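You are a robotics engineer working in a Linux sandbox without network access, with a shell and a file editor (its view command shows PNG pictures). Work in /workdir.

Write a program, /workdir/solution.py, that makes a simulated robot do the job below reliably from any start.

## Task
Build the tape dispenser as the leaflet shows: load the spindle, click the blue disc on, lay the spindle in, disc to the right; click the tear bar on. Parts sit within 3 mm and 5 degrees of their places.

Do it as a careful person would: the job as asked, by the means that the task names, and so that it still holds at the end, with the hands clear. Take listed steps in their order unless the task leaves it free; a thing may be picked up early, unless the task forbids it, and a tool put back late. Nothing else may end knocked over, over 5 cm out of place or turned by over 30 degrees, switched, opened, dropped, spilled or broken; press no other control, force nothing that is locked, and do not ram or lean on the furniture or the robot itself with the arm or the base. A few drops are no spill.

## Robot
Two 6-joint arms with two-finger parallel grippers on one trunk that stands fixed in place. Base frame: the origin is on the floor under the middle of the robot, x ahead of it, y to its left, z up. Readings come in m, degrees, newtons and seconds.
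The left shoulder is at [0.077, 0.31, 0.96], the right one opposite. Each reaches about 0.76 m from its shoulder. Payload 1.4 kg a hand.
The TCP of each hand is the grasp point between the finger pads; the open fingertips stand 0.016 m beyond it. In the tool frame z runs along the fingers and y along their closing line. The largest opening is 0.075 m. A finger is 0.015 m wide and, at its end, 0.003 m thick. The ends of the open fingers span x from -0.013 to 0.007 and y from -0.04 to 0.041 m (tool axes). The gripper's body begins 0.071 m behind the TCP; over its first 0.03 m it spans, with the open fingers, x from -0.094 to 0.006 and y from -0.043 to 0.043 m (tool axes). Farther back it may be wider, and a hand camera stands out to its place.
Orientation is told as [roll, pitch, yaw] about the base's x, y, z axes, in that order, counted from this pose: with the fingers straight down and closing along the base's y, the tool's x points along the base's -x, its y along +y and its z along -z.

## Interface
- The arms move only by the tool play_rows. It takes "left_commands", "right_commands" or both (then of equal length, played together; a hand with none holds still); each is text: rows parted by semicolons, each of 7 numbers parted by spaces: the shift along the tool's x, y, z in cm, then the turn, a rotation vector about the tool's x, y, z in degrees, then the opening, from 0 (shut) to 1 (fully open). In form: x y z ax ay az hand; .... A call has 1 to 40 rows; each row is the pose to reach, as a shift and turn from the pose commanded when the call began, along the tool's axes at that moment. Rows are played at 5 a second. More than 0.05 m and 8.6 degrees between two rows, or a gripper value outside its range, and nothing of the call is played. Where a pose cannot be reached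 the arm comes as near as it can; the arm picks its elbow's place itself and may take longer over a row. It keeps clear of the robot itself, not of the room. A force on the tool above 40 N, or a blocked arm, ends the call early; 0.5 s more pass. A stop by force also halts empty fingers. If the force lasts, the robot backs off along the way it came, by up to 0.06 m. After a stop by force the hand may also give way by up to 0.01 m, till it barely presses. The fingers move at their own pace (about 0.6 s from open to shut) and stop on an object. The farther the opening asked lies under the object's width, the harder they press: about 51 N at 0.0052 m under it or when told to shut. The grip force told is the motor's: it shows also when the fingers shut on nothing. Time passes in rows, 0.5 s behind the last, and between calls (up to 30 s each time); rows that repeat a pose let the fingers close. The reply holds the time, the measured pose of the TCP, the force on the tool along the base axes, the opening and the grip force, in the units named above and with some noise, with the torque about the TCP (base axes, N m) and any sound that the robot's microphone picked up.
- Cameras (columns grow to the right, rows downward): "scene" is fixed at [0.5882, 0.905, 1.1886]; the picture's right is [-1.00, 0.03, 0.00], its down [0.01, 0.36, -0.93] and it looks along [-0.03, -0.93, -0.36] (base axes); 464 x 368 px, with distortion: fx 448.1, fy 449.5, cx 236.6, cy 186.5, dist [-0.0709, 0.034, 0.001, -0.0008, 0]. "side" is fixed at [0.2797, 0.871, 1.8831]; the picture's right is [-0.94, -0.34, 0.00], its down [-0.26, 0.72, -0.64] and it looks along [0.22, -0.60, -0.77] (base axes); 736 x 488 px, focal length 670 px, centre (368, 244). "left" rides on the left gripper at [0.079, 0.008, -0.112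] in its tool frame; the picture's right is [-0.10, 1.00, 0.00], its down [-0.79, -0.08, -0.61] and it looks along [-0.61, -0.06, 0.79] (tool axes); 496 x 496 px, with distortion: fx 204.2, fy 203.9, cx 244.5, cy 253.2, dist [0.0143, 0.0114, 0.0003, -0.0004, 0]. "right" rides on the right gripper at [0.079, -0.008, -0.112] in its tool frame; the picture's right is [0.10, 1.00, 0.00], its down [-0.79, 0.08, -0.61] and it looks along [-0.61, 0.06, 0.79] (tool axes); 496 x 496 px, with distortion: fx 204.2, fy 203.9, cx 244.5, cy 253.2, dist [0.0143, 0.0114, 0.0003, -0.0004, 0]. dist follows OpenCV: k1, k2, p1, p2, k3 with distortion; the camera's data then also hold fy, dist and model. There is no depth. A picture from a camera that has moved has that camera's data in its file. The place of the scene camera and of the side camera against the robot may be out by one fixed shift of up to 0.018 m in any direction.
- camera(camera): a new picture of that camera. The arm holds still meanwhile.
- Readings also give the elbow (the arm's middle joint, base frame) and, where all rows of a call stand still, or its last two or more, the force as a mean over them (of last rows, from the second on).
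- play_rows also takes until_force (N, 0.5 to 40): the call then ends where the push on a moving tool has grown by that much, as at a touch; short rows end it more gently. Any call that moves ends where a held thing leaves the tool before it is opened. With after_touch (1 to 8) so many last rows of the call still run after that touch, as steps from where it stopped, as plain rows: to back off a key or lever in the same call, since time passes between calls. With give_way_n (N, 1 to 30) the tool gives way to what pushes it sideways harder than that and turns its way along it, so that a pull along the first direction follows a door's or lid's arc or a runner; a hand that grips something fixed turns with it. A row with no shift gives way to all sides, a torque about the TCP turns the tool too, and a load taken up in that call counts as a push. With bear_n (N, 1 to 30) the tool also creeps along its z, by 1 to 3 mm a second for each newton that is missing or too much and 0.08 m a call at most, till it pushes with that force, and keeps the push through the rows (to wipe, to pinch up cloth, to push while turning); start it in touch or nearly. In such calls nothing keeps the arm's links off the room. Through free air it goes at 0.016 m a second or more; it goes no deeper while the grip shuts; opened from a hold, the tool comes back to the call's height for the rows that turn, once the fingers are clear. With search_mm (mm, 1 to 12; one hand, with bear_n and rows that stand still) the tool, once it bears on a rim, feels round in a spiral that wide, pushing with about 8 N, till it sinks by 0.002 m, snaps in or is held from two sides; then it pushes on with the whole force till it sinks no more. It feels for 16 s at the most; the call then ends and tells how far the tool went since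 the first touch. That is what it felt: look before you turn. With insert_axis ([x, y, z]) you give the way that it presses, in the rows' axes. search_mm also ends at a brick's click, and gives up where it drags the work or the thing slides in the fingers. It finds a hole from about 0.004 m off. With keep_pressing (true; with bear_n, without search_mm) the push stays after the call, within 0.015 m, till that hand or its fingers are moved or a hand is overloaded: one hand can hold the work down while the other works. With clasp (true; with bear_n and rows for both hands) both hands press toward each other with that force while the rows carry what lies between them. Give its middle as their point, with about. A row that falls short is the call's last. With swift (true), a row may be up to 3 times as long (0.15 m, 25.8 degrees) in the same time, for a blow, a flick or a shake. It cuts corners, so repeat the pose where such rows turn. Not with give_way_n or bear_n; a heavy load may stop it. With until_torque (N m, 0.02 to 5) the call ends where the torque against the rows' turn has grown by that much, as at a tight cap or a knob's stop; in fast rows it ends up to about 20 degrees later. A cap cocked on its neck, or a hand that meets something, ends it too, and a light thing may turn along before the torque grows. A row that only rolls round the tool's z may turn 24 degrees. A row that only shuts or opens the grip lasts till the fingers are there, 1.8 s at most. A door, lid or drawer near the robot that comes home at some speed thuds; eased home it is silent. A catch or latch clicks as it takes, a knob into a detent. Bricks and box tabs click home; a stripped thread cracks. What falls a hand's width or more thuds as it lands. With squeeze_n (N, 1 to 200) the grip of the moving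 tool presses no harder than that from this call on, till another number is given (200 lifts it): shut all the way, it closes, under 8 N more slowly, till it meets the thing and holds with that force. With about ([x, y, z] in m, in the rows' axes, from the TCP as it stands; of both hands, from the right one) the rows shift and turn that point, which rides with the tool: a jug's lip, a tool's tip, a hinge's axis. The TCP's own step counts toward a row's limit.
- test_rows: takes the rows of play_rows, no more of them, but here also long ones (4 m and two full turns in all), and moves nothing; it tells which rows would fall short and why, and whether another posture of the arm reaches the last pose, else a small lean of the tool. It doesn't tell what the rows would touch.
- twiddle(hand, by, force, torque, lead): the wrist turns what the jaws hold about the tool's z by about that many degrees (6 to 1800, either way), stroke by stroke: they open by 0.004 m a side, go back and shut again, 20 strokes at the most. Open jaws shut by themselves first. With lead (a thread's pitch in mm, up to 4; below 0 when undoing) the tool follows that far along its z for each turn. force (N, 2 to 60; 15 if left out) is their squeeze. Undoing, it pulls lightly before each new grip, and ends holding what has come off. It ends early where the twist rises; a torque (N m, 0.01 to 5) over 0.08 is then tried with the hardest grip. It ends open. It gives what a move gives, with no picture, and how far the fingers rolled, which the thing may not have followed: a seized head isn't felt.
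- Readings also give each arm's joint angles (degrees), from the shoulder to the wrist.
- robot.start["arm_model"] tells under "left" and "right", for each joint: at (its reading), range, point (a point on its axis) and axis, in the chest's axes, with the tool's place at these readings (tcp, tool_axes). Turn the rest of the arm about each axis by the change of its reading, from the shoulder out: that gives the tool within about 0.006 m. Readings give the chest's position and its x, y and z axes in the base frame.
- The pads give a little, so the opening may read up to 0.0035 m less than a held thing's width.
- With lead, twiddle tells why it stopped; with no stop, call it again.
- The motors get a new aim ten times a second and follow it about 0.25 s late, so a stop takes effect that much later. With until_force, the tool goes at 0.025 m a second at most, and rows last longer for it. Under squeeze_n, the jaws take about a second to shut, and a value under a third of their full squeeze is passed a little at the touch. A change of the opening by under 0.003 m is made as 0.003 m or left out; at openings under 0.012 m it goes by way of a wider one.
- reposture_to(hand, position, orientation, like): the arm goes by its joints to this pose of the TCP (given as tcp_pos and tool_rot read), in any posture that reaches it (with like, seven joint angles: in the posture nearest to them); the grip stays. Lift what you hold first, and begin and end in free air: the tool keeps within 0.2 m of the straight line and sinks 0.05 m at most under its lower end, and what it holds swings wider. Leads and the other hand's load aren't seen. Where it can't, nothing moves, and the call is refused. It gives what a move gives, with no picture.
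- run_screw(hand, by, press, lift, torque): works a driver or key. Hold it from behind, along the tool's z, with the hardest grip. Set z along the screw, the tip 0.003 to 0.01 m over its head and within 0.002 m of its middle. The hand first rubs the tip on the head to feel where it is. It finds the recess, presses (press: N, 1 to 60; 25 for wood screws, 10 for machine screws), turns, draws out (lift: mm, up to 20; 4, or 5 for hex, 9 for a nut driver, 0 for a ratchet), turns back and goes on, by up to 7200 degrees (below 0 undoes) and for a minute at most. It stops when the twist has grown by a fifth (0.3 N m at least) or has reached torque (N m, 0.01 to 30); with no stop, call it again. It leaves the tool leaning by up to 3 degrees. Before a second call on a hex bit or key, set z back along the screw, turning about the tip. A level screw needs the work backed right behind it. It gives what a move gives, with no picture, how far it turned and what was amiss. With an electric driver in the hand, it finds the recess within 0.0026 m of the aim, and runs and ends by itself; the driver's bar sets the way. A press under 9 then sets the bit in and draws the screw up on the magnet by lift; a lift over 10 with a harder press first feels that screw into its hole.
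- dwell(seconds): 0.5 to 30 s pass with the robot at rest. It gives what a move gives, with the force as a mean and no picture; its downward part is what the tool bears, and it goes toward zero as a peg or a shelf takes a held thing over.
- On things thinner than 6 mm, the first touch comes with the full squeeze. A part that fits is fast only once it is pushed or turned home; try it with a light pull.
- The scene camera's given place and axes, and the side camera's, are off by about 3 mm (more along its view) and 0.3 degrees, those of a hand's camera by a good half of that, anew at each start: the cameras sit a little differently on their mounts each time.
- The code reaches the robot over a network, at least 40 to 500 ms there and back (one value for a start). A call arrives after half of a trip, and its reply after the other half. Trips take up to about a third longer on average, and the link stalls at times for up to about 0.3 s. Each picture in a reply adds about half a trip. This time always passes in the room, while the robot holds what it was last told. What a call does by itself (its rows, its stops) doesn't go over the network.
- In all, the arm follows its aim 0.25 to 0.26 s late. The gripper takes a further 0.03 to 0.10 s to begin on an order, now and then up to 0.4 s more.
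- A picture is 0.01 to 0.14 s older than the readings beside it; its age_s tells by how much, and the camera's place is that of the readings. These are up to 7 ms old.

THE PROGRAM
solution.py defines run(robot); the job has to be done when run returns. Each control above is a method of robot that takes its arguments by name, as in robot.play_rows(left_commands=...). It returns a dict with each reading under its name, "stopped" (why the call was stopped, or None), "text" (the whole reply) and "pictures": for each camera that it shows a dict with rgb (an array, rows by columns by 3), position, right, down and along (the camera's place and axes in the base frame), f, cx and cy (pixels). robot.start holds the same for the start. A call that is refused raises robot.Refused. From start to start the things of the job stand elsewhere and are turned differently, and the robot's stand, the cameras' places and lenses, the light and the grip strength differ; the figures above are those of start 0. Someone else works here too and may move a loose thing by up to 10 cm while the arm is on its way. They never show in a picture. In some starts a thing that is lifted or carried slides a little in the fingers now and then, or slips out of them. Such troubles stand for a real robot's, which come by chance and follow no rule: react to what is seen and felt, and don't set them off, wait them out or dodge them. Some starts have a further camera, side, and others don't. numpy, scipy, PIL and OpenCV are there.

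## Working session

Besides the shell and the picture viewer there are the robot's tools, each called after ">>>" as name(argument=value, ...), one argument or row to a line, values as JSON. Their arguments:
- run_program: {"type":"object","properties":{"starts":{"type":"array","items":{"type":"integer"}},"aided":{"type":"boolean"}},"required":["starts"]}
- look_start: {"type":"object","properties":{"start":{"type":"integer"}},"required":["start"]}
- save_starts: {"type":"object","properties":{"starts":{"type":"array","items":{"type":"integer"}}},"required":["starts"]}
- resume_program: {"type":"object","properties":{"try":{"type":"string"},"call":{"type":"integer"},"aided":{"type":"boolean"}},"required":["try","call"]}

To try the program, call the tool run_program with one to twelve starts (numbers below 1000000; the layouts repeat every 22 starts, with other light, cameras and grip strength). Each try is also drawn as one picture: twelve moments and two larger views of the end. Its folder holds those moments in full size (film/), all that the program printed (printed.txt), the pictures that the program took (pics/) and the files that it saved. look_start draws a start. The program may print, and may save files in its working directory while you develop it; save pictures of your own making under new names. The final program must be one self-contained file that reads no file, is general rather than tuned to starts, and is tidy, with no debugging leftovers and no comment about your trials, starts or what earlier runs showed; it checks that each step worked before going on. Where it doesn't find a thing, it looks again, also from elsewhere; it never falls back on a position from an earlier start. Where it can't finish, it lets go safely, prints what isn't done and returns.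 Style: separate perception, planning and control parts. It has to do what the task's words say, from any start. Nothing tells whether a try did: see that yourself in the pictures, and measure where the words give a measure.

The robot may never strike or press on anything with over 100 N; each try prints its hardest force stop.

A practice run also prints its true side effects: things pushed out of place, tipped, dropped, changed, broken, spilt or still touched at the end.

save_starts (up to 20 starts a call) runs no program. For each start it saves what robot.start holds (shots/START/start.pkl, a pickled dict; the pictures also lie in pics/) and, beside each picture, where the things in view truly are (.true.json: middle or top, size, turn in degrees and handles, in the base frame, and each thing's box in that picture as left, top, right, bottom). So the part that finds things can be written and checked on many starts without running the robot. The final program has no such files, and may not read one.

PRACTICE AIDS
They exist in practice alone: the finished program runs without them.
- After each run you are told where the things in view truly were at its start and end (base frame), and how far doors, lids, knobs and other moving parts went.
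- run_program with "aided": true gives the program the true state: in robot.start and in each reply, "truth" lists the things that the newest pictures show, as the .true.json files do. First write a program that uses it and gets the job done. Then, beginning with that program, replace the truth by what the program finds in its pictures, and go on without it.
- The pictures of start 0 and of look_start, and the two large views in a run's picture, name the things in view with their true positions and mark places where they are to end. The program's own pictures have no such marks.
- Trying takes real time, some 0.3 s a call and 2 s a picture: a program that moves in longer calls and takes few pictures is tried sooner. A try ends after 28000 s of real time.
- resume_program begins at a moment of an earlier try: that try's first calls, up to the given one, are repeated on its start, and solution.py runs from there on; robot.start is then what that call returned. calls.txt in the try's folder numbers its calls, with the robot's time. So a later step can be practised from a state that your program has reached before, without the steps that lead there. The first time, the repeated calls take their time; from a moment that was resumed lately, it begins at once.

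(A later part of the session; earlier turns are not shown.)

```bash
cd /workdir; cat src/c_filter.py src/d_vision.py
```

```text
# ======================================================================================
# Perception
# ======================================================================================

TABLE_HEIGHT = 0.75
WORK_AREA = (0.15, 0.68), (-0.56, 0.56)


def spread(shift_mm, turn_degrees):
    """Standard deviations of a twist."""
    return np.r_[np.broadcast_to(shift_mm, 3) * MM, np.broadcast_to(turn_degrees, 3) * DEG]


def table_grid(step):
    return np.stack(np.meshgrid(*(np.arange(*span, step) for span in WORK_AREA), [0.0]), -1).reshape(-1, 3)


def read_pose(reply, side):
    return tool_pose(reply[side + "_tcp_pos"], reply[side + "_tool_rot"])


def camera_pose(picture):
    axes = np.array([picture["right"], picture["down"], picture["along"]]).T
    return pose(Rotation.from_matrix(axes).as_matrix(), picture["position"])


class Node:
    """A frame that rides on its parent. Its error is a small twist in its own axes."""

    def __init__(self, parent, local, slot):
        self.parent, self.local, self.slot = parent, local, slot

    def basis(self):
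        return np.eye(6)

    def nudge(self, step):
        self.local = self.local @ pose_of(step)


class Joints(Node):
    """The frame at the end of an arm. Its error is an offset in each joint's reading."""

    def __init__(self, parent, kinematics, slot):
        super().__init__(parent, pose(), slot)
        self.kinematics, self.angles, self.offsets = kinematics, np.zeros(6), np.zeros(6)

    def basis(self):
        jacobian = self.kinematics.jacobian(self.angles + self.offsets, self.local[:3, 3])
        return np.kron(np.eye(2), self.local[:3, :3].T) @ jacobian

    def nudge(self, step):
        self.offsets = self.offsets + step
        self.local = self.kinematics.forward(self.angles + self.offsets)


class Scene:
    """Where the things, the hands and their cameras are, with one covariance for all (a Kalman filter)."""

    JOINT_OFFSET, ROOT, MOUNT = 2.5 * DEG, spread(2, 0.3), spread((1.2, 1.2, 2), 0.12)
    SAG, SAG_RANGE = spread(1.5, 0.3), 1.5  # what offsets don't explain, and over how many radians it changes
    BACKLASH = np.array([0.16, 0, 0, 0, 0.07, 0.06]) * DEG
    PLAY, FLEX = spread(0.6, 0.08), spread(0.25, 0.03)  # what changes with each move, and with each newton of push

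    def __init__(self, start):
        self.nodes, self.found, self.opening = {}, set(), dict.fromkeys(SIDES, FULL_OPENING)
        self.kinematics = {side: Kinematics(start, side) for side in SIDES}
        self.mounts = {side: inverse(read_pose(start, side)) @ camera_pose(start["pictures"][side]) for side in SIDES}
        self.cells = table_grid(0.01)
        self.bare = np.zeros(len(self.cells), bool)  # where the cloth has been seen
        deviations = []

        def add(name, kind, parent, local, deviation):
            self.nodes[name] = kind(parent, local, slice(6 * len(self.nodes), 6 * len(self.nodes) + 6))
            deviations.append(np.broadcast_to(deviation, 6))

        add("table", Node, None, shift(z=TABLE_HEIGHT), spread((0, 0, 3), (0.1, 0.1, 0)))
        for side in SIDES:
            add(side + " root", Node, None, pose(), self.ROOT)
            add(side + " joints", Joints, side + " root", self.kinematics[side], self.JOINT_OFFSET)
            add(side + " sag", Node, side + " joints", pose(), self.SAG)
            add(side, Node, side + " sag", pose(), self.PLAY)
            add(side + " camera", Node, side, self.mounts[side], self.MOUNT)
        for name in KINDS:
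            add(name, Node, "table", pose(), 0)
        self.covariance = np.diag(np.concatenate(deviations) ** 2)
        for side in SIDES:
            self.read_arm(side, read_pose(start, side))

    def pose(self, name):
        if name is None:
            return pose()
        return self.pose(self.nodes[name].parent) @ self.nodes[name].local

    def relative(self, name, to):
        return inverse(self.pose(to)) @ self.pose(name)

    def ancestors(self, name):
        parent = self.nodes[name].parent
        return [] if parent is None else [parent] + self.ancestors(parent)

    def known(self):
        return [name for name in KINDS if self.found >= KINDS.keys() & {name, *self.ancestors(name)}]

    def riders(self, name):
        """The thing and all that rides on it."""
        return [other for other in self.known() if name in [other] + self.ancestors(other)]

    def built_in(self, name):
        return self.nodes[name].parent in ("base", "spindle")

    def sensitivity(self, name, to):
        """How the filter's errors add up to the error of one frame against another, in the first one's axes."""
        rows, own = np.zeros((6, len(self.covariance))), inverse(self.pose(name))
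        for sign, end in ((1, name), (-1, to)):
            for link in [end] + self.ancestors(end):
                node = self.nodes[link]
                rows[:, node.slot] += sign * adjoint(own @ self.pose(link)) @ node.basis()
        return rows

    def uncertainty(self, name, to):
        rows = self.sensitivity(name, to)
        return rows @ self.covariance @ rows.T

    def nudge(self, step):
        for node in self.nodes.values():
            node.nudge(step[node.slot])

    def save(self):
        return {name: dict(vars(node)) for name, node in self.nodes.items()}, self.covariance.copy(), set(self.found)

    def restore(self, saved):
        for name, values in saved[0].items():
            vars(self.nodes[name]).update(values)
        self.covariance, self.found = saved[1].copy(), set(saved[2])

    def read_arm(self, side, reading):
        """Takes the tool's pose as the motors read it. Gives the angles of the links, which trail the motors."""
        joints, sag, motors = self.nodes[side + " joints"], self.nodes[side + " sag"], self.kinematics[side].solve(reading)
        angles = np.clip(joints.angles, motors - self.BACKLASH, motors + self.BACKLASH)
        keep = np.exp(-np.linalg.norm(angles - joints.angles) / self.SAG_RANGE)
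        joints.angles = angles
        joints.nudge(0)
        sag.local = pose_of(keep * twist_of(sag.local))
        self.covariance[sag.slot] *= keep
        self.covariance[:, sag.slot] *= keep
        self.loosen(side + " sag", self.SAG * np.sqrt(1 - keep**2))
        return angles

    def flex(self, side, push):
        """After a move, the hand is a little off where the links should hold it, the more so under a downward push."""
        up = self.pose(side + " sag")[2, :3]
        self.put(side, side + " sag", pose(p=up * self.FLEX[2] * push), np.hypot(self.PLAY, self.FLEX * push))

    def angles_for(self, side, tool):
        """The joint angles at which the hand truly has this pose."""
        end = inverse(self.pose(side + " root")) @ tool @ inverse(self.nodes[side + " sag"].local)
        return self.kinematics[side].solve(end) - self.nodes[side + " joints"].offsets

    def hand_at(self, side, angles):
        end = self.kinematics[side].forward(angles + self.nodes[side + " joints"].offsets)
        return self.pose(side + " root") @ end @ self.nodes[side + " sag"].local

    def loosen(self, name, deviation, about=np.eye(4)):
        """The frame may have moved by about that much, at and along the axes of a pose on it."""
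        slot, change = self.nodes[name].slot, adjoint(about) * deviation
        self.covariance[slot, slot] += change @ change.T

    def slide(self, name, shift_mm, turn_degrees):
        """The held thing may have slid between the pads by about that much."""
        deviation = spread(shift_mm * np.array([1, 0.1, 1]), turn_degrees * np.array([0.2, 1, 0.2]))
        self.loosen(name, deviation, self.relative(self.nodes[name].parent, name))

    def put(self, name, parent, local, deviation):
        """Starts a thing's estimate afresh."""
        node = self.nodes[name]
        node.parent, node.local = parent, local
        self.covariance[node.slot] = self.covariance[:, node.slot] = 0
        self.loosen(name, deviation)
        self.found.add(name)

    def attach(self, name, parent):
        """From now on the thing rides on this parent."""
        node, change = self.nodes[name], np.eye(len(self.covariance))
        change[node.slot] = self.sensitivity(name, parent)
        node.local, node.parent = self.relative(name, parent), parent
        self.covariance = change @ self.covariance @ change.T

    def constrain(self, rows, errors, deviations):
        """Takes in measurements: rows times the filter's error equal errors, within deviations."""
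        gain = self.covariance @ rows.T
        gain = gain @ np.linalg.inv(rows @ gain + np.diag(np.square(deviations)))
        self.nudge(gain @ errors)
        self.covariance = self.covariance - gain @ rows @ self.covariance


# Ranges of log(red / green), log(blue / green) and log(green), after balancing the picture on the cloth.
COLOUR_RANGES = {
    CLOTH: ((0.08, 0.33), (0.36, 0.9), (0, 6)),
    WOOD: ((0.125, 0.38), (-0.6, -0.195), (0, 6)),
    GREEN: ((-2, -0.27), (-0.45, 0.12), (0, 6)),
    BLUE: ((-2, -0.08), (0.25, 1.2), (0, 6)),
    RED: ((0.36, 3), (-0.35, 0.3), (0, 6)),
    YELLOW: ((0.0, 0.5), (-4, -0.55), (0, 6)),
    CREAM: ((-0.04, 0.125), (-0.26, -0.02), (4.45, 6)),
    BLACK: ((-0.16, 0.16), (-0.2, 0.22), (0, 4.8)),
    GREY: ((-0.22, 0.1), (-0.12, 0.22), (3.7, 5.5)),
    STEEL: ((-0.15, 0.13), (-0.23, 0.2), (4.2, 6)),
    HAND: ((-0.12, 0.12), (-0.17, 0.17), (0, 5)),
}
RED_SHEEN = (0.14, 0.5), (-0.11, 0.1), (4.9, 6)
BLACK_SHADE = (-0.1, 0.24), (0, 0.5), (0, 3.62)
CLOTH_RGB = np.array([96, 78, 136], "f4")


def colour_maps(rgb):
    """For each pixel and each colour, how well they agree (0 to 1)."""

    def features(image):
        logs = np.log(np.maximum(image, 0) + 6)
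        return logs[..., 0] - logs[..., 1], logs[..., 2] - logs[..., 1], logs[..., 1]

    def agreement(values, ranges):
        depth = np.min([np.minimum(v - low, high - v) for v, (low, high) in zip(values, ranges)], 0)
        return np.clip(depth / 0.04 + 0.5, 0, 1)

    smooth = cv2.GaussianBlur(rgb, (0, 0), 0.7)
    cloth = agreement(features(smooth), COLOUR_RANGES[CLOTH]) > 0.5
    if cloth.sum() > 2000:
        gain = CLOTH_RGB / np.median(smooth[cloth], 0)
        smooth = smooth * gain / gain[1]
    values = features(smooth)
    maps = np.stack([agreement(values, COLOUR_RANGES[colour]) for colour in range(HAND + 1)], -1).astype("f4")
    maps[..., RED] = np.maximum(maps[..., RED], agreement(values, RED_SHEEN))
    maps[..., BLACK] = np.maximum(maps[..., BLACK], agreement(values, BLACK_SHADE))
    maps[..., CLOTH] *= 1 - maps[..., BLACK]
    return maps


class View:
    """An undistorted picture of a hand camera. Points and rays are in the camera's axes."""

    def __init__(self, picture, side, scene):
        self.side, self.camera = side, side + " camera"
        self.focal = np.array([picture["f"], picture.get("fy", picture["f"])])
        self.centre = np.array([picture["cx"], picture["cy"]])
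        self.size = np.array(picture["rgb"].shape[1::-1])
        matrix = np.r_[np.c_[np.diag(self.focal), self.centre], [Z]]
        maps = cv2.initUndistortRectifyMap(matrix, np.array(picture.get("dist", np.zeros(5)), float), None, matrix,
                                           tuple(self.size), cv2.CV_32FC1)
        self.rgb = cv2.remap(picture["rgb"].astype("f4"), *maps, cv2.INTER_CUBIC, borderMode=cv2.BORDER_REPLICATE)
        self.colours = colour_maps(self.rgb)
        self.hands = {hand: hand_shape(scene.opening[hand], hand) for hand in SIDES}
        self.beyond = ~self.shows(np.stack(maps, -1), 3)
        self.hidden = self.beyond | self.render([(self.hands[side], scene.relative(side, self.camera))])

    def project(self, points):
        return points[..., :2] / np.maximum(points[..., 2:], 1e-3) * self.focal + self.centre

    def rays(self, pixels):
        return unit(np.c_[(pixels - self.centre) / self.focal, np.ones(len(pixels))])

    def shows(self, pixels, border=0):
        return ((pixels >= border) & (pixels <= self.size - 1 - border)).all(-1)

    def lookup(self, image, pixels):
        column, row = np.moveaxis(np.clip(np.round(pixels), 0, self.size - 1).astype(int), -1, 0)
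        return image[row, column]

    def cast(self, bodies, rays):
        """The range, the colour and the body's number where each ray first meets one of the bodies."""
        ranges, colours, owners = np.full(len(rays), FAR), np.full(len(rays), CLOTH), np.full(len(rays), -1)
        for number, (shape, T) in enumerate(bodies):
            middle = T[:3, :3] @ shape.middle + T[:3, 3]
            outside = middle @ middle - shape.radius**2
            near = np.flatnonzero(rays @ middle > (np.sqrt(outside) if outside > 0 else -FAR))
            if len(near):
                reach, colour = shape.cast(-T[:3, 3] @ T[:3, :3], rays[near] @ T[:3, :3])
                first = reach < ranges[near]
                ranges[near[first]], colours[near[first]], owners[near[first]] = reach[first], colour[first], number
        return ranges, colours, owners

    def render(self, bodies, step=3):
        """A mask of the pixels that the bodies cover."""
        rows, columns = np.mgrid[1:self.size[1]:step, 1:self.size[0]:step]
        covered = self.cast(bodies, self.rays(np.c_[columns.ravel(), rows.ravel()]))[2] >= 0
        mask = np.kron(covered.reshape(rows.shape), np.ones((step, step), bool))
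        return np.pad(mask, (0, step), "edge")[:self.size[1], :self.size[0]]


class Edges:
    """Points on the edges of one frame's shape, with the places in the picture that may belong to each."""

    def __init__(self, name, points, pixels, normals, behind, ahead, outward):
        self.name, self.points, self.pixels, self.normals = name, points, pixels, normals
        self.behind, self.ahead, self.outward = behind, ahead, outward
        self.places = self.merits = self.width = None

    def keep(self, chosen):
        fields = self.points, self.pixels, self.normals, self.behind, self.ahead, self.outward
        return Edges(self.name, *(field[chosen] for field in fields))

    def search(self, view, reach, avoid):
        """Looks along each normal for steps in the picture, best with the expected colours on either side."""
        steps = np.arange(-reach - 3, reach + 3.01, 0.5)
        grid = (self.pixels[:, None] + steps[:, None] * self.normals[:, None]).astype("f4")
        along = (self.normals[:, None, ::-1] * (1, -1)).astype("f4")
        profile = sum(cv2.remap(view.rgb, grid + k * along, None, cv2.INTER_CUBIC, borderMode=cv2.BORDER_REPLICATE)
                      for k in (-1, 0, 1)) / 3
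        slope, expected, peak = np.zeros((3,) + profile.shape[:2])
        slope[:, 2:-2] = np.linalg.norm(profile[:, 4:] + profile[:, 3:-1] - profile[:, 1:-3] - profile[:, :-4], axis=2) / 3
        colours, each = view.lookup(view.colours, grid), np.arange(len(grid))
        behind, ahead = colours[each, :, self.behind], colours[each, :, self.ahead]
        change = np.maximum(behind[:, :-8] - behind[:, 8:], 0) + np.maximum(ahead[:, 8:] - ahead[:, :-8], 0)
        crease = np.maximum(behind[:, :-8], behind[:, 8:]) / 2
        expected[:, 4:-4] = np.where((self.behind != self.ahead)[:, None], change**2 / 4, crease) + 0.02
        peak[:, 6:-6] = (slope[:, 6:-6] >= slope[:, 5:-7]) & (slope[:, 6:-6] > slope[:, 7:-5])
        merit = peak * expected * slope**2 / (slope**2 + 64) * ~view.lookup(avoid, grid)
        best = np.clip(np.argsort(-merit, 1)[:, :4], 1, len(steps) - 2)
        before, at, after = (slope[each[:, None], best + k] for k in (-1, 0, 1))
        fraction = np.clip(0.5 * (before - after) / np.minimum(before - 2 * at + after, -1e-6), -0.5, 0.5)
        self.places = steps[best] + fraction / 2 + np.sum(self.normals * self.pixels, 1)[:, None]
        self.merits = merit[each[:, None], best]
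        return self

    def pull(self, pixels, width):
        """How far each point is drawn along its normal, and how surely (0 to 1)."""
        gaps = self.places - np.sum(self.normals * pixels, 1)[:, None]
        weights = self.merits * np.exp(-0.5 * (gaps / width) ** 2)
        total = weights.sum(1)
        return (weights * gaps).sum(1) / (total + 1e-12), total / (total + 0.1)


class Fit:
    """Fits the scene to the edges in one picture. The filter's covariance changes only at commit."""

    STAGES = ((30, (14, 10, 7, 5)), (10, (5, 3.5, 2.5, 1.8)), (3, (1.4, 1.0, 0.7, 0.7)))
    FINGERS = finger_outline()

    def __init__(self, scene, view):
        self.scene, self.view, self.matched = scene, view, {}
        self.moved = np.zeros(len(scene.covariance))
        self.information = np.zeros_like(scene.covariance)

    def save(self):
        return self.scene.save(), self.moved.copy(), dict(self.matched)

    def restore(self, saved):
        self.scene.restore(saved[0])
        self.moved, self.matched = saved[1].copy(), dict(saved[2])

    def put(self, name, parent, local, deviation):
        self.scene.put(name, parent, local, deviation)
        self.moved[self.scene.nodes[name].slot] = 0

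    def bodies(self):
        scene, view = self.scene, self.view
        shapes = {name: KINDS[name].shape for name in scene.known()} | view.hands
        return {name: (shape, scene.relative(name, view.camera)) for name, shape in shapes.items()}

    def in_picture(self, shape, T, spacing):
        """A shape's edge points within the picture: in its own axes, as pixels, their normals and ranges."""
        eye = -T[:3, 3] @ T[:3, :3]
        points, directions = shape.edges(spacing * np.linalg.norm(eye - shape.middle) / self.view.focal[0], eye)
        seen = apply(T, points)
        pixels = self.view.project(seen)
        along = self.view.project(apply(T, points + 1e-4 * directions)) - pixels + 1e-12
        good = (seen[:, 2] > 0.03) & self.view.shows(pixels, 4) & ~self.view.lookup(self.view.beyond, pixels)
        return points[good], pixels[good], unit(along[good, ::-1] * (1, -1)), np.linalg.norm(seen[good], axis=1)

    def edges(self, name, bodies, creases):
        """The thing's edges that should be in sight."""
        points, pixels, normals, ranges = self.in_picture(*bodies[name], 3)
        beside = pixels + np.multiply.outer((-0.02, 0.02, -1.5, 1.5, -3.5, 3.5), normals)
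        hits = self.view.cast(list(bodies.values()), self.view.rays(beside.reshape(-1, 2)))
        reach, colours, owners = (field.reshape(6, -1) for field in hits)
        seen = (reach[:2].max(0) > ranges - 0.4 * MM) & (np.abs(reach[:2] - ranges).min(0) < MM)
        own = owners == list(bodies).index(name)
        plain = (colours[2:] == colours[2]).all(0)
        useful = (colours[2:4] != HAND).all(0) & ((colours[2] != colours[3]) | (plain & creases))
        edges = Edges(name, points, pixels, normals, colours[2], colours[3], 1.0 * own[2] - own[3])
        return edges.keep(seen & useful)

    def finger_edges(self):
        points, directions = self.FINGERS.edges(2 * MM)
        T = self.scene.relative(self.view.side, self.view.camera)
        pixels = self.view.project(apply(T, points))
        normals = unit((self.view.project(apply(T, points + 1e-4 * directions)) - pixels)[:, ::-1] * (1, -1))
        ahead = self.view.lookup(self.view.colours, pixels + 6 * normals).argmax(1)
        edges = Edges(self.view.side, points, pixels, normals, np.full(len(points), HAND), ahead, np.ones(len(points)))
        return edges.keep(ahead <= CREAM)

    def equations(self, edges):
        """What the edges say on the twist of their frame against the camera."""
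        T = self.scene.relative(edges.name, self.view.camera)
        seen = apply(T, edges.points)
        gaps, sureness = edges.pull(self.view.project(seen), edges.width)
        scaled = edges.normals * self.view.focal / seen[:, 2:]
        slope = np.c_[scaled, -np.sum(scaled * seen[:, :2], 1) / seen[:, 2]] @ T[:3, :3]
        rows = np.c_[slope, np.cross(edges.points, slope), edges.outward, edges.outward * np.linalg.norm(slope, axis=1)]
        weights = sureness / (edges.width**2 * (1 + sureness.sum() / 100))
        matrix, vector = rows.T @ (rows * weights[:, None]), rows.T @ (weights * gaps)
        # An outline may look wider or narrower all round by a fraction of a pixel, and be so by a fraction of a mm.
        share = matrix[:6, 6:] @ np.linalg.inv(matrix[6:, 6:] + np.diag([0.3**-2, (0.2 * MM) ** -2]))
        return matrix[:6, :6] - share @ matrix[6:, :6], vector[:6] - share @ vector[6:]

    def solve(self, active, widths):
        scene = self.scene
        rows = {name: scene.sensitivity(name, self.view.camera) for name in self.matched}
        for width in widths:
            for edges in active:
                edges.width = width
            self.information, pull = np.zeros_like(scene.covariance), np.zeros_like(self.moved)
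            for name, edges in self.matched.items():
                matrix, vector = self.equations(edges)
                self.information += rows[name].T @ matrix @ rows[name]
                pull += rows[name].T @ vector
            moved = np.linalg.solve(np.eye(len(pull)) + scene.covariance @ self.information,
                                    scene.covariance @ (pull + self.information @ self.moved))
            scene.nudge(moved - self.moved)
            self.moved = moved

    def run(self, names, first_stage=1, fingers=False):
        """Draws these things onto their edges, from coarse to fine. What was matched before keeps its say."""
        view = self.view
        for reach, widths in self.STAGES[first_stage:]:
            bodies = self.bodies()
            active = [self.edges(name, bodies, creases=reach < 5) for name in names]
            active = [edges.search(view, reach, view.hidden) for edges in active if len(edges.points) > 5]
            if fingers and len((edges := self.finger_edges()).points) > 20:
                active.append(edges.search(view, min(reach, 10), view.beyond))
            self.drop(names)
            self.matched |= {edges.name: edges for edges in active}
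            self.solve(active, widths)

    def drop(self, names):
        self.matched = {name: edges for name, edges in self.matched.items() if name not in names}

    def support(self, names, creases=False):
        """For each edge point of these things that should be in sight, how surely it is there."""
        bodies, sure = self.bodies(), [np.zeros(0)]
        for edges in (self.edges(name, bodies, creases) for name in names):
            if len(edges.points):
                sureness = edges.search(self.view, 3, self.view.hidden).pull(edges.pixels, 0.8)[1]
                inward = -np.where(edges.outward < 0, -1, 1)[:, None] * edges.normals
                own, each = np.where(edges.outward < 0, edges.ahead, edges.behind), np.arange(len(sureness))
                colour = [self.view.lookup(self.view.colours, edges.pixels + k * inward)[each, own] for k in (1, 2, 3)]
                sure.append(sureness * (0.3 + 0.7 * np.max(colour, 0)))
        return np.concatenate(sure)

    def commit(self):
        covariance = self.scene.covariance
        covariance = np.linalg.solve(np.eye(len(covariance)) + covariance @ self.information, covariance)
        self.scene.covariance = (covariance + covariance.T) / 2
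```

```bash
cd /workdir; cat src/e_finder.py
```

```text
class Guesser:
    """Suggests poses on the table for one kind of thing from the colours in a picture."""

    def __init__(self, view, table, kind, fixture, others):
        self.view, self.table, self.kind, self.fixture = view, table, kind, fixture
        own = view.colours[..., kind.colours].max(-1)
        ground = view.colours[..., [CLOTH] if fixture else [CLOTH, WOOD, GREEN]].max(-1)
        # 1 for the kind's colour, -1 for what it would lie on, a little under 0 for other known things
        self.evidence = np.where(view.render(others) | view.beyond, -0.01, own - ground).astype("f4")

    def spots(self, count):
        """Where the kind's colour gathers in a patch of about its size."""
        view, kind, radius = self.view, self.kind, self.kind.shape.radius
        spots, spokes = table_grid(radius / 6), turn(Z, np.arange(0, 360, 22.5))[:, :3, 0]

        def share(mask, *radii):
            ring = np.concatenate([spokes * radius * r for r in radii]) + apply(kind.rests[0], kind.shape.middle)
            pixels = view.project(apply(self.table, spots[:, None] + ring))
            return (view.lookup(cv2.GaussianBlur(mask.astype("f4"), (0, 0), 1.5), pixels) * view.shows(pixels)).mean(1)

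        score = share(self.evidence > 0.3, 0.15, 0.35, 0.5, 0.65) * share(self.evidence < 0, 1.1, 1.3, 1.6) ** 4
        for _ in range(count):
            if score.max() > 0.01:
                yield (best := spots[score.argmax()])
                score[np.linalg.norm(spots - best, axis=1) < 1.2 * radius] = 0

    def match(self, T):
        """Slides the silhouette of the kind at pose T over the evidence. Gives the best score and its pose."""
        view, table, shape = self.view, self.table, self.kind.shape
        outline = view.project(apply(table @ T, self.kind.outline))
        low, high = np.maximum(outline.min(0), -100), np.minimum(outline.max(0), view.size + 100)
        if (high - low).min() < 3:
            return 0, T
        step = np.sqrt(np.prod(high - low)) / 32
        gap = int(2 / step)
        border, slide = gap + 3, 24
        counts = ((high - low) / step).astype(int) + 2 * (border + slide) + 2
        grid = np.stack(np.meshgrid(*map(np.arange, counts)), -1) * step + low - (border + slide) * step
        inner = grid[slide:-slide, slide:-slide]
        covered = view.cast([(shape, table @ T)], view.rays(inner.reshape(-1, 2)))[2] >= 0
        covered = covered.reshape(inner.shape[:2]).astype("f4")
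        surround = np.subtract(*(cv2.dilate(covered, np.ones((2 * width + 1,) * 2)) for width in (border, gap)))
        patch = cv2.remap(self.evidence, grid.astype("f4"), None, cv2.INTER_LINEAR)
        scores = cv2.matchTemplate(patch, covered, cv2.TM_CCORR) / (covered.sum() + 1)
        scores -= 0.8 * cv2.matchTemplate(np.maximum(patch + 0.3, 0), surround, cv2.TM_CCORR) / (surround.sum() + 1)
        offset = (np.array(np.unravel_index(scores.argmax(), scores.shape))[::-1] - slide) * step
        middle, eye = apply(T, shape.middle[None]), inverse(table)[:3, 3]
        ray = view.rays(view.project(apply(table, middle)) + offset)[0] @ table[:3, :3]
        return scores.max(), pose(p=eye + ray * (middle[0, 2] - eye[2]) / min(ray[2], -0.05) - middle[0]) @ T

    def poses(self, spot):
        """The resting poses near a spot whose silhouettes fit best."""
        kind, rated, best = self.kind, [], []
        for rest in kind.rests:
            span = 360 / len(kind.symmetry) if abs(rest[2, 2]) > 0.99 else 360
            turns = pose(p=spot + (not self.fixture) * BOARD_TOP * MM * Z) @ turn(Z, np.arange(0, span, 15)) @ rest
            rough = sorted(map(self.match, turns), key=lambda item: -item[0])
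            rated += [self.match(T) for _, T in rough[:12 if self.fixture else 4]]
        rated.sort(key=lambda item: -item[0])
        for score, T in rated:
            inside = all(low < x < high for x, (low, high) in zip(T[:2, 3], WORK_AREA))
            if inside and score > max(0.1, 0.6 * rated[0][0]) and not any(self.alike(T, other) for other in best):
                best.append(T)
        return best[:4]

    def alike(self, a, b):
        gap = twist_of(inverse(a) @ b @ self.kind.symmetry)
        near = np.linalg.norm(gap[:, :3], axis=1) < max(0.02, self.kind.shape.radius / 3)
        return (near & (np.linalg.norm(gap[:, 3:], axis=1) < 25 * DEG)).any()


class Look:
    """Brings the scene up to date with one picture: follows known things and finds missing or moved ones."""

    ENOUGH_POINTS, DOUBTFUL, ABSENT, MOVED_BY = 20, 0.33, 0.15, 0.14

    def __init__(self, scene, picture, side):
        scene.read_arm(side, camera_pose(picture) @ inverse(scene.mounts[side]))
        self.scene, self.view = scene, View(picture, side, scene)
        self.fit, self.seen, self.missed = Fit(scene, self.view), set(), set()
        self.fingers = scene.opening[side] > FULL_OPENING - MM

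    def update(self, wanted, options=None):
        """Afterwards, seen and missed hold the things that were and weren't where the scene has them.

        options: a thing that has just been let go, the poses on its parent that it may have, and their deviation.
        """
        scene, fit = self.scene, self.fit
        if options:
            self.align([name for name in scene.known() if name not in scene.riders(options[0])])
            self.choose(*options)
        start = fit.save()
        self.align(scene.known())
        doubtful = [name for name in scene.known() if (name in wanted or not scene.built_in(name)) and self.doubted(name)]
        if doubtful:
            fit.restore(start)
            self.align([name for name in scene.known() if name not in doubtful])
        for name in sorted(doubtful, key=lambda name: len(scene.ancestors(name))):
            if self.doubted(name) and not self.follow(name) and not self.trace(name, name in wanted):
                self.missed.add(name)
        for name in KINDS:
            if name in wanted and name not in scene.found:
                self.relocate(name)
        if "tear bar" in set(wanted) & scene.found - self.missed and scene.nodes["tear bar"].parent == "table":
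            self.find_blade()
        fit.drop(self.missed)
        fit.run([name for name in scene.known() if name not in self.missed], 2, self.fingers)
        fit.commit()
        self.map_cloth()
        counts = {name: len(edges.points) for name, edges in fit.matched.items()}
        self.seen = {name for name in scene.known() if name not in self.missed
                     and sum(counts.get(rider, 0) for rider in scene.riders(name)) >= self.ENOUGH_POINTS}
        return self

    def map_cloth(self):
        view, points = self.view, apply(self.scene.relative("table", self.view.camera), self.scene.cells)
        pixels = view.project(points)
        in_sight = (points[:, 2] > 0.05) & view.shows(pixels, 4) & ~view.lookup(view.hidden, pixels)
        self.scene.bare |= in_sight & (view.lookup(view.colours, pixels)[:, CLOTH] > 0.5)

    def align(self, names):
        def vague(name):
            T = self.scene.relative(name, self.view.camera)
            blur = np.sqrt(np.trace(self.scene.uncertainty(name, self.view.camera)[:3, :3])) / np.linalg.norm(T[:3, 3])
            return blur > 0.025 and self.view.shows(self.view.project(T[:3, 3]))

        self.fit.run(names, 0 if any(map(vague, names)) else 1, self.fingers)

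    def doubted(self, name):
        support = self.fit.support(self.scene.riders(name))
        return len(support) >= self.ENOUGH_POINTS and support.mean() < self.DOUBTFUL

    def sure(self, name):
        """Grey and black things need more proof than coloured ones, since much else looks like them."""
        support = self.fit.support(self.scene.riders(name))
        needed = 0.5 if name in FIXTURES or KINDS[name].colours[0] in (BLACK, GREY, CREAM) else 0.38
        return len(support) >= self.ENOUGH_POINTS and support.sum() > needed * (len(support) + 5)

    def merit(self, name):
        return np.sum(self.fit.support(self.scene.riders(name), creases=True) - 0.3)

    def slack(self, name, T, shift_mm, turn_degrees):
        """How far a thing at pose T may be off. The boards and the base stay flat on the table."""
        if name not in FIXTURES:
            return spread(shift_mm, turn_degrees)
        return np.kron(np.eye(2), np.abs(T[:3, :3].T)) @ spread((shift_mm, shift_mm, 0.2), (0.05, 0.05, turn_degrees))

    def follow(self, name):
        """Tries whether the thing has only shifted a little."""
        scene, fit, before = self.scene, self.fit, self.fit.save()
        for stage, size in ((1, 5), (0, 15)):
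            if scene.nodes[name].parent in SIDES:
                scene.slide(name, size / 2, size)
            else:
                scene.loosen(name, self.slack(name, scene.pose(name), size, size))
            fit.run(scene.riders(name), stage)
            if self.sure(name):
                return True
            fit.restore(before)
        return False

    def trace(self, name, wanted):
        """Looks for a thing that isn't where it was: swung in the fingers, or put elsewhere."""
        scene, fit, before = self.scene, self.fit, self.fit.save()
        parent = scene.nodes[name].parent
        if parent in SIDES:
            self.choose(name, turn(Y, np.arange(-60, 61, 15)) @ scene.nodes[name].local, spread(4, 5))
            if not (found := self.sure(name)):
                fit.restore(before)
            return found
        if wanted:
            return self.relocate(name)
        gone = parent == "table" and name not in FIXTURES and fit.support(scene.riders(name)).mean() < self.ABSENT
        return gone and self.relocate(name, scene.pose(name)[:2, 3])

    def choose(self, name, poses, deviation):
        scene, fit, rated = self.scene, self.fit, []
        before = fit.save()
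        for T in poses:
            fit.restore(before)
            fit.put(name, scene.nodes[name].parent, T, deviation)
            fit.run(scene.riders(name))
            rated.append((self.merit(name), fit.save()))
        fit.restore(max(rated, key=lambda item: item[0])[1])

    def relocate(self, name, near=None):
        """Tries the thing wherever the colours suggest, or only near a spot, and keeps the best sure pose."""
        scene, fit, before, fixture = self.scene, self.fit, self.fit.save(), name in FIXTURES
        group = [name] + scene.riders(name)
        others = [body for other, body in fit.bodies().items() if other not in group and (fixture or other not in FIXTURES)]
        guesser = Guesser(self.view, scene.relative("table", self.view.camera), KINDS[name], fixture, others)
        fit.drop(group)
        fresh, best = fit.save(), (0, before)
        for spot in guesser.spots(2 if fixture else 4):
            for T in guesser.poses(spot) if near is None or np.linalg.norm(spot[:2] - near) < self.MOVED_BY else ():
                fit.restore(fresh)
                fit.put(name, "table", T, self.slack(name, T, 20, 6))
                if name == "plate board":
                    self.fill_holder()
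                fit.run(scene.riders(name), 0 if fixture else 1)
                if self.sure(name) and not self.taken(name) and (merit := self.merit(name)) > best[0]:
                    best = merit, fit.save()
        fit.restore(best[1])
        return best[1] is not before

    def taken(self, name):
        """Whether the thing would stand in the air, or in the place of another."""
        scene, T = self.scene, self.scene.relative(name, "table")
        middle = apply(T, KINDS[name].shape.middle)
        rivals = [other for other in scene.known() if (other in FIXTURES) == (name in FIXTURES) and other not in scene.riders(name)]
        gaps = [np.linalg.norm(apply(scene.relative(other, "table"), KINDS[other].shape.middle) - middle) for other in rivals]
        return abs(apply(T, KINDS[name].outline)[:, 2].min() - 0.012) > 0.035 or min(gaps, default=1) < 0.008

    def fill_holder(self):
        for name, side in zip(PLATES, (1, -1)):
            if name not in self.scene.found:
                self.fit.put(name, "plate board", shift(HOLDER_X * MM, side * HOLDER_Y * MM, BOARD_TOP * MM), spread(0.5, 1))

    def glint(self):
        """How much brighter the tear bar is where its blade should be. A hidden blade counts a little."""
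        bodies = self.fit.bodies()
        corners = self.view.project(apply(bodies["tear bar"][1], KINDS["tear bar"].outline))
        grid = np.stack(np.meshgrid(*np.linspace(corners.min(0), corners.max(0), 60).T), -1).reshape(-1, 2)
        _, colours, owners = self.view.cast(list(bodies.values()), self.view.rays(grid))
        own = (owners == list(bodies).index("tear bar")) & self.view.shows(grid)
        light = np.log(self.view.lookup(self.view.rgb, grid).min(1).clip(0) + 6)
        blade, body = light[own & (colours == STEEL)], light[own & (colours == BLACK)]
        return blade.mean() - np.percentile(body, 70) if len(blade) > 0.03 * len(body) > 0 else 0.15

    def find_blade(self):
        """The bar's outline is nearly the same on each long side, so the blade has to tell how it lies."""
        scene, fit, name = self.scene, self.fit, "tear bar"
        if len(fit.support([name])) < self.ENOUGH_POINTS or self.glint() > 0.25:
            return
        start, centre = fit.save(), shift(z=BAR_TOP / 2 * MM)
        best, now = (self.glint() + 0.06, start), scene.nodes[name].local @ centre
        level = pose(frame(now[:3, 1], Z, (1, 2)), now[:3, 3])
        for T in level @ turn(Y, [0, 90, -90]) @ inverse(centre):
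            fit.restore(start)
            fit.put(name, "table", T, spread(4, (6, 2.5, 6)))
            fit.run([name])
            if self.sure(name) and (glint := self.glint()) > best[0]:
                best = glint, fit.save()
        fit.restore(best[1])
```

```bash
cd /workdir; cat src/f_planning.py
```

```text
# ======================================================================================
# Planning
# ======================================================================================

Grip = namedtuple("Grip", "tool width opening cost")
Hold = namedtuple("Hold", "cost side grip")
# A long, narrow fit is entered by one of its ends, leaning, that far inside the seat's end and at first that deep.
Entry = namedtuple("Entry", "ends lean inset bite")
# A thing enters its seat from above by depth, aimed within some distance. It is safely in below the height
# "enough", and the fingers can take it down to "short".
Seat = namedtuple("Seat", "parent local depth within enough short entry middle", defaults=[0, None, np.zeros(3)])

STAND_OFF, LIFT, HOVER = 0.055, 0.05, 0.025
PLATFORM_FRONT, PLATFORM_TOP = 140, 925
NO_HOLD = Hold(np.inf, None, None)


def grips(anchor, closing, approach, reach, width, gap, pitches=range(-60, 61, 10), cost=0.0):
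    """Grips on a point of a thing (mm), pitched about the closing line. The fingers end that far beyond the point."""
    family = []
    for way, pitch in product((1, -1), pitches):
        along = FINGER_TIP - (reach - 7 * abs(np.sin(pitch * DEG))) / np.cos(pitch * DEG)
        tool = pose(frame(approach, way * closing, (2, 1)), np.array(anchor) * MM) @ turn(Y, pitch) @ shift(-MM, 0, -along * MM)
        family.append(Grip(tool, width * MM, min((width + 2 * gap) * MM, FULL_OPENING), cost + (pitch / 35) ** 2))
    return family


def pivots(anchor, closing, approach, reach, width, gap, pitches, cost):
    """Grips that swing about a point, with the fingertips that far past it."""
    upright = grips(anchor, closing, approach, reach, width, gap, [0], cost)
    pivot = shift(MM, 0, (FINGER_TIP - reach) * MM)
    return [grip._replace(tool=grip.tool @ pivot @ turn(Y, pitch) @ inverse(pivot)) for grip in upright for pitch in pitches]


ROLL_GRIPS = grips((43.2, 0, 6), X, -Z, 6, 10.5, 9)
PLATE_GRIPS = (grips((0, 0, 58), Y, -Z, 14, 8, 9) + grips((13, 0, 78), Y, -Z, 14, 8, 9, range(-55, 56, 10), cost=1)
               + grips((0, 0, 30), X, -Y, 3, 56, 8, range(-60, 61, 10), cost=5))
GRIPS = {
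    "first plate": PLATE_GRIPS,
    "second plate": PLATE_GRIPS,
    "spindle": grips((0, 0, 127), Y, -Z, 10, PIN, 16),
    "red roll": ROLL_GRIPS,
    "yellow roll": ROLL_GRIPS,
    "spacer": grips((42, 0, 3), X, -Z, 4.5, 8, 9),
    "disc": grips((0, 0, 10), Y, -Z, 5, 42, 9),
    "tear bar": grips((0, 0, 9), X, -Z, 6.5, 18, 10) + pivots((0, 0, 9), Y, -Z, 2, 70, 3, range(-120, 121, 10), 4),
    "reel": (grips((0, 0, 133), Y, -Z, 8, PIN, 16, (-60, -50, -40, -30, 30, 40, 50, 60))
             + grips((36, 0, 69.8), Z, -X, 9, 68.5, 4, (-20, 0, 20), cost=6)),
}

RINGS = ("red roll", "spacer", "yellow roll")
# Where shut fingertips press a thing down that hangs above its place, in mm.
TAP_POINTS = {"red roll": (45, 0, 12), "spacer": (43.5, 0, 5), "yellow roll": (45, 0, 12), "tear bar": (0, 0, BAR_TOP)}
TAP_POINTS |= dict.fromkeys(PLATES, (15, 0, PLATE_TOP))
# The ways in which a thing can be put down safely, unless that is upright.
STEADY = {"spindle": turn(X, [95]), "tear bar": turn(Y, [0, 90])} | dict.fromkeys(PLATES, turn(X, [90]))


def ring_seat(foot, height, gripped):
    depth = DRUM_TOP - foot
    return Seat("spindle", shift(z=(foot + height / 2) * MM), depth * MM, 1.2 * MM, 0, (depth - height + gripped + 1) * MM)


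def slot_seat(y):
    return Seat("base", shift(SLOT_X * MM, y * MM, SLOT_FLOOR * MM), (BASE_TOP - SLOT_FLOOR) * MM, 0.7 * MM, 10 * MM, 2 * MM,
                Entry(np.outer((28 * MM, -28 * MM), X), 10, 5 * MM, 6 * MM))


REEL_MIDDLE = (KEY_FOOT + BOSS_TOP) / 2 * MM * Z
SEATS = {
    "socket": Seat("roll board", shift(*np.multiply(SOCKET, MM), (SOCKET_TOP - KEY_DEPTH - KEY_FOOT) * MM),
                   (KEY_DEPTH + KEY_FOOT) * MM, 0.8 * MM, (KEY_DEPTH + 3) * MM),
    "left slot": slot_seat(SLOT_Y),
    "right slot": slot_seat(-SLOT_Y),
    "red roll": ring_seat(FLANGE_TOP, 24, 12),
    "spacer": ring_seat(FLANGE_TOP + 24, 10, 6.5),
    "yellow roll": ring_seat(FLANGE_TOP + 34, 24, 12),
    "boss": Seat("spindle", shift(z=DRUM_TOP * MM), (SPINDLE_TOP - DRUM_TOP) * MM, MM, 6 * MM, 3 * MM),
    "notches": Seat("base", shift(SLOT_X * MM, 0, (SLOT_FLOOR + NOTCH_FLOOR + PIN / 2) * MM) @ turn(X, 90) @ pose(p=-REEL_MIDDLE),
                    35 * MM, 1.2 * MM, 13 * MM, 0, Entry(np.outer(-44 * MM, Y), 5, 2 * MM, 8 * MM), REEL_MIDDLE),
    "ridge": Seat("base", shift(POST_X * MM, 0, POST_TOP * MM), (RIDGE_TOP - POST_TOP) * MM, 0.7 * MM, 4 * MM, 1.5 * MM,
                  Entry(np.outer((29 * MM, -29 * MM), Y), 10, -4 * MM, 5 * MM)),
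}


def misfit(scene, name, seat):
    """How far the thing is off its seat, along the parent's axes; by how many degrees; and the seat's nearest pose."""
    kind, T = KINDS[name], scene.relative(name, seat.parent)
    goals = seat.local @ kind.symmetry
    turns = twist_of(inverse(goals) @ T)[:, 3:]
    k = np.linalg.norm(turns, axis=1).argmin()
    return apply(T, seat.middle) - apply(goals[k], seat.middle), np.linalg.norm(turns[k, :2 if kind.round else 3]) / DEG, goals[k]


def entered(scene, name, seat):
    offset, degrees, _ = misfit(scene, name, seat)
    return np.linalg.norm(offset[:2]) < 8 * MM and -6 * MM < offset[2] < seat.depth + 3 * MM and degrees < 25


def seated(scene, name, seat):
    """The spindle may stand on its key above the socket's floor."""
    offset, degrees, _ = misfit(scene, name, seat)
    height = seat.enough if seat is SEATS["socket"] else 2.5 * MM
    return np.linalg.norm(offset[:2]) < 3 * MM and abs(offset[2]) < height and degrees < 4.5


class Planner:
    """Chooses grips and paths that the arms can reach and that keep clear of the things and the room."""

    # The robot's platform and the other arm, where it is parked.
    ROBOT = {side: Shape().box(0, 0, 2 * PLATFORM_FRONT, 1000, 0, PLATFORM_TOP, GREY)
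             .box(150, -SIGN[side] * 480, 330, 240, 1000, 1400, GREY) for side in SIDES}
    EASY, DETOUR = 9, 4  # a cost that needs no second thought, and the cost of putting a thing down on the way

    def __init__(self, scene):
        self.scene = scene

    def gaps(self, side, angles, opening, load=(), ignore=()):
        """For each obstacle, the least room left to the arm and to what it carries at any of these joint angles."""
        scene = self.scene
        spheres = [hand_spheres(opening)]
        spheres += [np.insert(apply(scene.relative(name, side), KINDS[name].outline[::2]), 3, MM, 1) for name in load]
        spheres = np.concatenate(spheres)
        joints = scene.kinematics[side].chain(angles)[1]
        forearm = joints[:, 3:4] + np.linspace(0, 0.6, 4)[:, None] * (joints[:, 2:3] - joints[:, 3:4])
        points = np.concatenate([apply(scene.hand_at(side, angles), spheres[:, :3]), forearm], 1).reshape(-1, 3)
        radii = np.tile(np.r_[spheres[:, 3], [0.045] * 4], len(angles))
        height = points[:, 2] - scene.pose("table")[2, 3]
        back = max((apply(scene.pose(name), KINDS[name].outline)[:, 0].max() for name in scene.known()), default=0.55)
        gaps = {"table": (height - radii).min(), "leaflet": (back + 0.025 + 0.27 * height - points[:, 0] - radii).min()}
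        bodies = {name: (KINDS[name].shape, scene.pose(name)) for name in scene.known() if name not in (*load, *ignore)}
        for name, (shape, T) in (bodies | {"robot": (self.ROBOT[side], pose())}).items():
            local = apply(inverse(T), points)
            near = np.maximum(shape.low - local, local - shape.high).max(-1) - radii < 0.03
            gaps[name] = (shape.distance(local[near]) - radii[near]).min(initial=0.03)
        return gaps

    def postures(self, side, tools, rise):
        """For each tool pose, the joint angles on its way in and up, and how awkward they are; infinite out of reach."""
        ways = np.stack([tools @ shift(z=-back) for back in (0, 0.01, 0.025, STAND_OFF)] + [shift(z=rise) @ tools], -3)
        angles, bulk = self.scene.angles_for(side, ways), hand_spheres(0)[-8:]
        margin = self.scene.kinematics[side].margin(angles).min(-1)
        x, _, z = np.moveaxis(apply(ways[..., ::3, :, :], bulk[:, :3]), -1, 0)
        room = np.minimum(z - TABLE_HEIGHT, np.maximum(x - PLATFORM_FRONT * MM, z - PLATFORM_TOP * MM)) - bulk[:, 3]
        wrist = np.mean((angles[..., 4] / DEG / 50) ** 2 + (angles[..., 5] / DEG / 110) ** 2, -1)
        strains = (np.maximum(22 - margin, 0) / 10) ** 2 + wrist
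        return angles, np.where((margin > 3) & (room.min((-1, -2)) > 0), strains, np.inf)

    def stance(self, side, tools, opening, rise, work, ignore=(), costs=0):
        """The cost and the number of the best of these tool poses.

        The fingers may come close to the work; from all else the arm had better keep a distance.
        """
        angles, strains = self.postures(side, tools, rise)
        strains, best = strains + costs, (np.inf, 0)
        for k in np.argsort(strains):
            if strains[k] >= best[0]:
                break
            gaps = self.gaps(side, angles[k], opening, ignore=ignore)
            crowding = sum(max(1 - gap / (0.004 if name in work else 0.015), 0) ** 2 for name, gap in gaps.items())
            if min(gaps.values()) > 0:
                best = min(best, (strains[k] + 3 * crowding, k))
        return best

    def placing(self, name, hold, seat):
        """The cost and the pose of the best way to have the thing in its seat with this hold."""
        poses, grip = seat.local @ KINDS[name].symmetry, hold.grip
        cost, k = self.stance(hold.side, shift(z=seat.short) @ self.scene.pose(seat.parent) @ poses @ grip.tool,
                              min(grip.width + 0.008, FULL_OPENING), seat.depth - seat.short + HOVER, [seat.parent],
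                              self.scene.riders(name))
        return cost, poses[k]

    def pickings(self, name, family):
        """The best hold for each arm and each grip that can take the thing where it is."""
        holds = []
        for grip, side in product(family, SIDES):
            tools = KINDS[name].symmetry @ grip.tool
            cost, k = self.stance(side, self.scene.pose(name) @ tools, grip.opening, LIFT, self.scene.riders(name) + ["table"])
            holds.append(Hold(grip.cost + cost, side, grip._replace(tool=tools[k])))
        return [hold for hold in holds if hold.cost < np.inf]

    def placings(self, name, family, seat):
        """Each hold, with what it costs to bring the thing into the seat with it."""
        holds = [Hold(grip.cost, side, grip) for grip, side in product(family, SIDES)]
        return [hold._replace(cost=hold.cost + self.placing(name, hold, seat)[0]) for hold in holds]

    def cheapest(self, name, holds, seat):
        """The hold that brings the thing into the seat at the least cost in all."""
        best = NO_HOLD
        for hold in sorted(holds, key=lambda hold: hold.cost):
            if hold.cost < best.cost and (cost := hold.cost + self.placing(name, hold, seat)[0]) < best.cost:
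                best = hold._replace(cost=cost)
        return best

    def resting_places(self, name):
        """Seats on bare parts of the table in which the thing lies steadily."""
        scene, spots = self.scene, table_grid(0.03)
        outline = np.concatenate([apply(scene.relative(rider, name), KINDS[rider].outline) for rider in scene.riders(name)])
        rests = STEADY.get(name, pose()[None]) @ pose(p=-KINDS[name].shape.middle)
        rests = shift(z=-apply(rests, outline)[..., 2].min(-1)) @ rests
        room = np.linalg.norm(apply(rests, outline)[..., :2], axis=-1).max() + 0.012
        spots = spots[(KDTree(scene.cells[~scene.bare]).query(spots)[0] > room) & (np.abs(spots[:, :2]) < 0.47).all(1)]
        for other in set(scene.known()) - set(scene.riders(name)):
            shape, local = KINDS[other].shape, apply(scene.relative("table", other), spots)
            spots = spots[np.linalg.norm(local - np.clip(local, shape.low, shape.high), axis=1) > room]
        spots = spots[::1 + len(spots) // 50]
        poses = pose(p=spots)[:, None, None] @ turn(Z, np.arange(0, 360, 30))[:, None] @ rests
        return [Seat("table", T, HOVER, 3 * MM, 6 * MM) for T in poses.reshape(-1, 4, 4)]

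    def stopover(self, name, firsts, lasts=(), spare=()):
        """Where best to put the thing down with one of the first holds, so that it can go on to one of the last.

        Gives the first hold, with the cost of it all, and the place. The way on may have one more stopover.
        """
        places, best = self.resting_places(name) + list(spare), (NO_HOLD, None)
        if not places:
            return best
        poses = np.array([self.scene.pose(place.parent) @ place.local for place in places])
        poses = poses[:, None] @ KINDS[name].symmetry[::3 if KINDS[name].round else 1]

        def strains(holds):
            return np.array([self.postures(hold.side, poses @ hold.grip.tool, LIFT)[1].min(1) for hold in holds])

        def least(table, holds):
            return (table + np.array([[hold.cost] for hold in holds])).min(0)

        bounds = least(strains(firsts), firsts)
        if lasts:
            table = strains(lasts)
            longer = (table + least(table, lasts)).min(1) + self.DETOUR
            lasts = [hold._replace(cost=min(hold.cost, hold.grip.cost + cost)) for hold, cost in zip(lasts, longer)]
            bounds += least(table, lasts)
        for k in np.argsort(bounds)[:40]:
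            if bounds[k] < best[0].cost:
                hold = self.cheapest(name, firsts, places[k])
                cost = hold.cost + self.DETOUR + (self.cheapest(name, lasts, places[k]).cost if lasts else 0)
                if cost < best[0].cost:
                    best = hold._replace(cost=cost), places[k]
        return best

    def transfer(self, name, family, seat, holds, spare=()):
        """The best of these holds, and where to take the thing with it: into its seat, or to a stopover first."""
        plans = [(self.cheapest(name, holds, seat), seat)]
        if holds and plans[0][0].cost > self.EASY:
            plans.append(self.stopover(name, holds, self.placings(name, family, seat), spare))
        return min(plans, key=lambda plan: plan[0].cost)

    def walled_in(self, name, seat, other, other_seat):
        """Whether the thing's seat is hard to get at once the other thing is in place."""
        before = self.scene.save()
        self.scene.put(other, other_seat.parent, other_seat.local, 0)
        cost = min(hold.cost for hold in self.placings(name, GRIPS[name], seat))
        self.scene.restore(before)
        return cost > self.EASY

    def tapping(self, name, point):
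        """The best hold for pressing a point of the thing down with the lowest corner of the shut fingertips."""
        leans, ways, rolls = (grid.ravel() for grid in np.meshgrid((0, 12, 24, 32, 40, 48), range(0, 360, 30), range(0, 360, 30)))
        tools = turn(Z, ways) @ turn(Y, leans) @ turn(Z, rolls) @ pose(DOWN)
        corner = np.clip(-6 * tools[:, 2, :2], -1, 1) * (7, 3) + (1, 0)
        tools = pose(p=point) @ tools @ shift(*-corner.T * MM, -FINGER_TIP * MM)
        riders, holds = self.scene.riders(name), []
        for side in SIDES:
            cost, k = self.stance(side, tools, 0, LIFT, [self.scene.nodes[name].parent], riders, (leans / 30) ** 2)
            holds.append(Hold(cost, side, Grip(inverse(self.scene.pose(name)) @ tools[k], 0, 0, 0)))
        return min(holds, key=lambda hold: hold.cost)

    def raised(self, side, angles, level):
        """The posture with the tool at that height or above, drawn in toward the shoulder where reach demands."""
        kinematics = self.scene.kinematics[side]
        T = kinematics.forward(angles)
        if T[2, 3] >= level:
            return angles
        inward = unit((kinematics.root - T[:3, 3]) * (1, 1, 0))
        options = kinematics.solve(pose(p=(level - T[2, 3]) * Z + np.outer(np.arange(0, 0.15, 0.01), inward)) @ T)
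        return options[np.minimum(kinematics.margin(options), 3).argmax()]

    def route(self, side, start, goal, opening, load=()):
        """Joint angles to pass through: up as far as needed, across, and down."""
        kinematics, best = self.scene.kinematics[side], (-np.inf, np.array([start, goal]))
        ends = self.gaps(side, np.array([start, goal]), opening, load)
        for level in np.arange(0.78, 1.12, 0.03):
            corners = np.array([start, self.raised(side, start, level), self.raised(side, goal, level), goal])
            path = np.concatenate([np.linspace(a, b, 2 + int(np.abs(b - a).max() / DEG / 3)) for a, b in zip(corners, corners[1:])])
            if kinematics.margin(corners[1:3]).min() >= min(0, kinematics.margin(corners[::3]).min()):
                gaps = self.gaps(side, path, opening, load)
                shortfall = min(gap - min(ends[name] - 2 * MM, 0.02) for name, gap in gaps.items())
                if shortfall > best[0]:
                    best = shortfall, corners
                if shortfall >= 0:
                    break
        return best[1]
```

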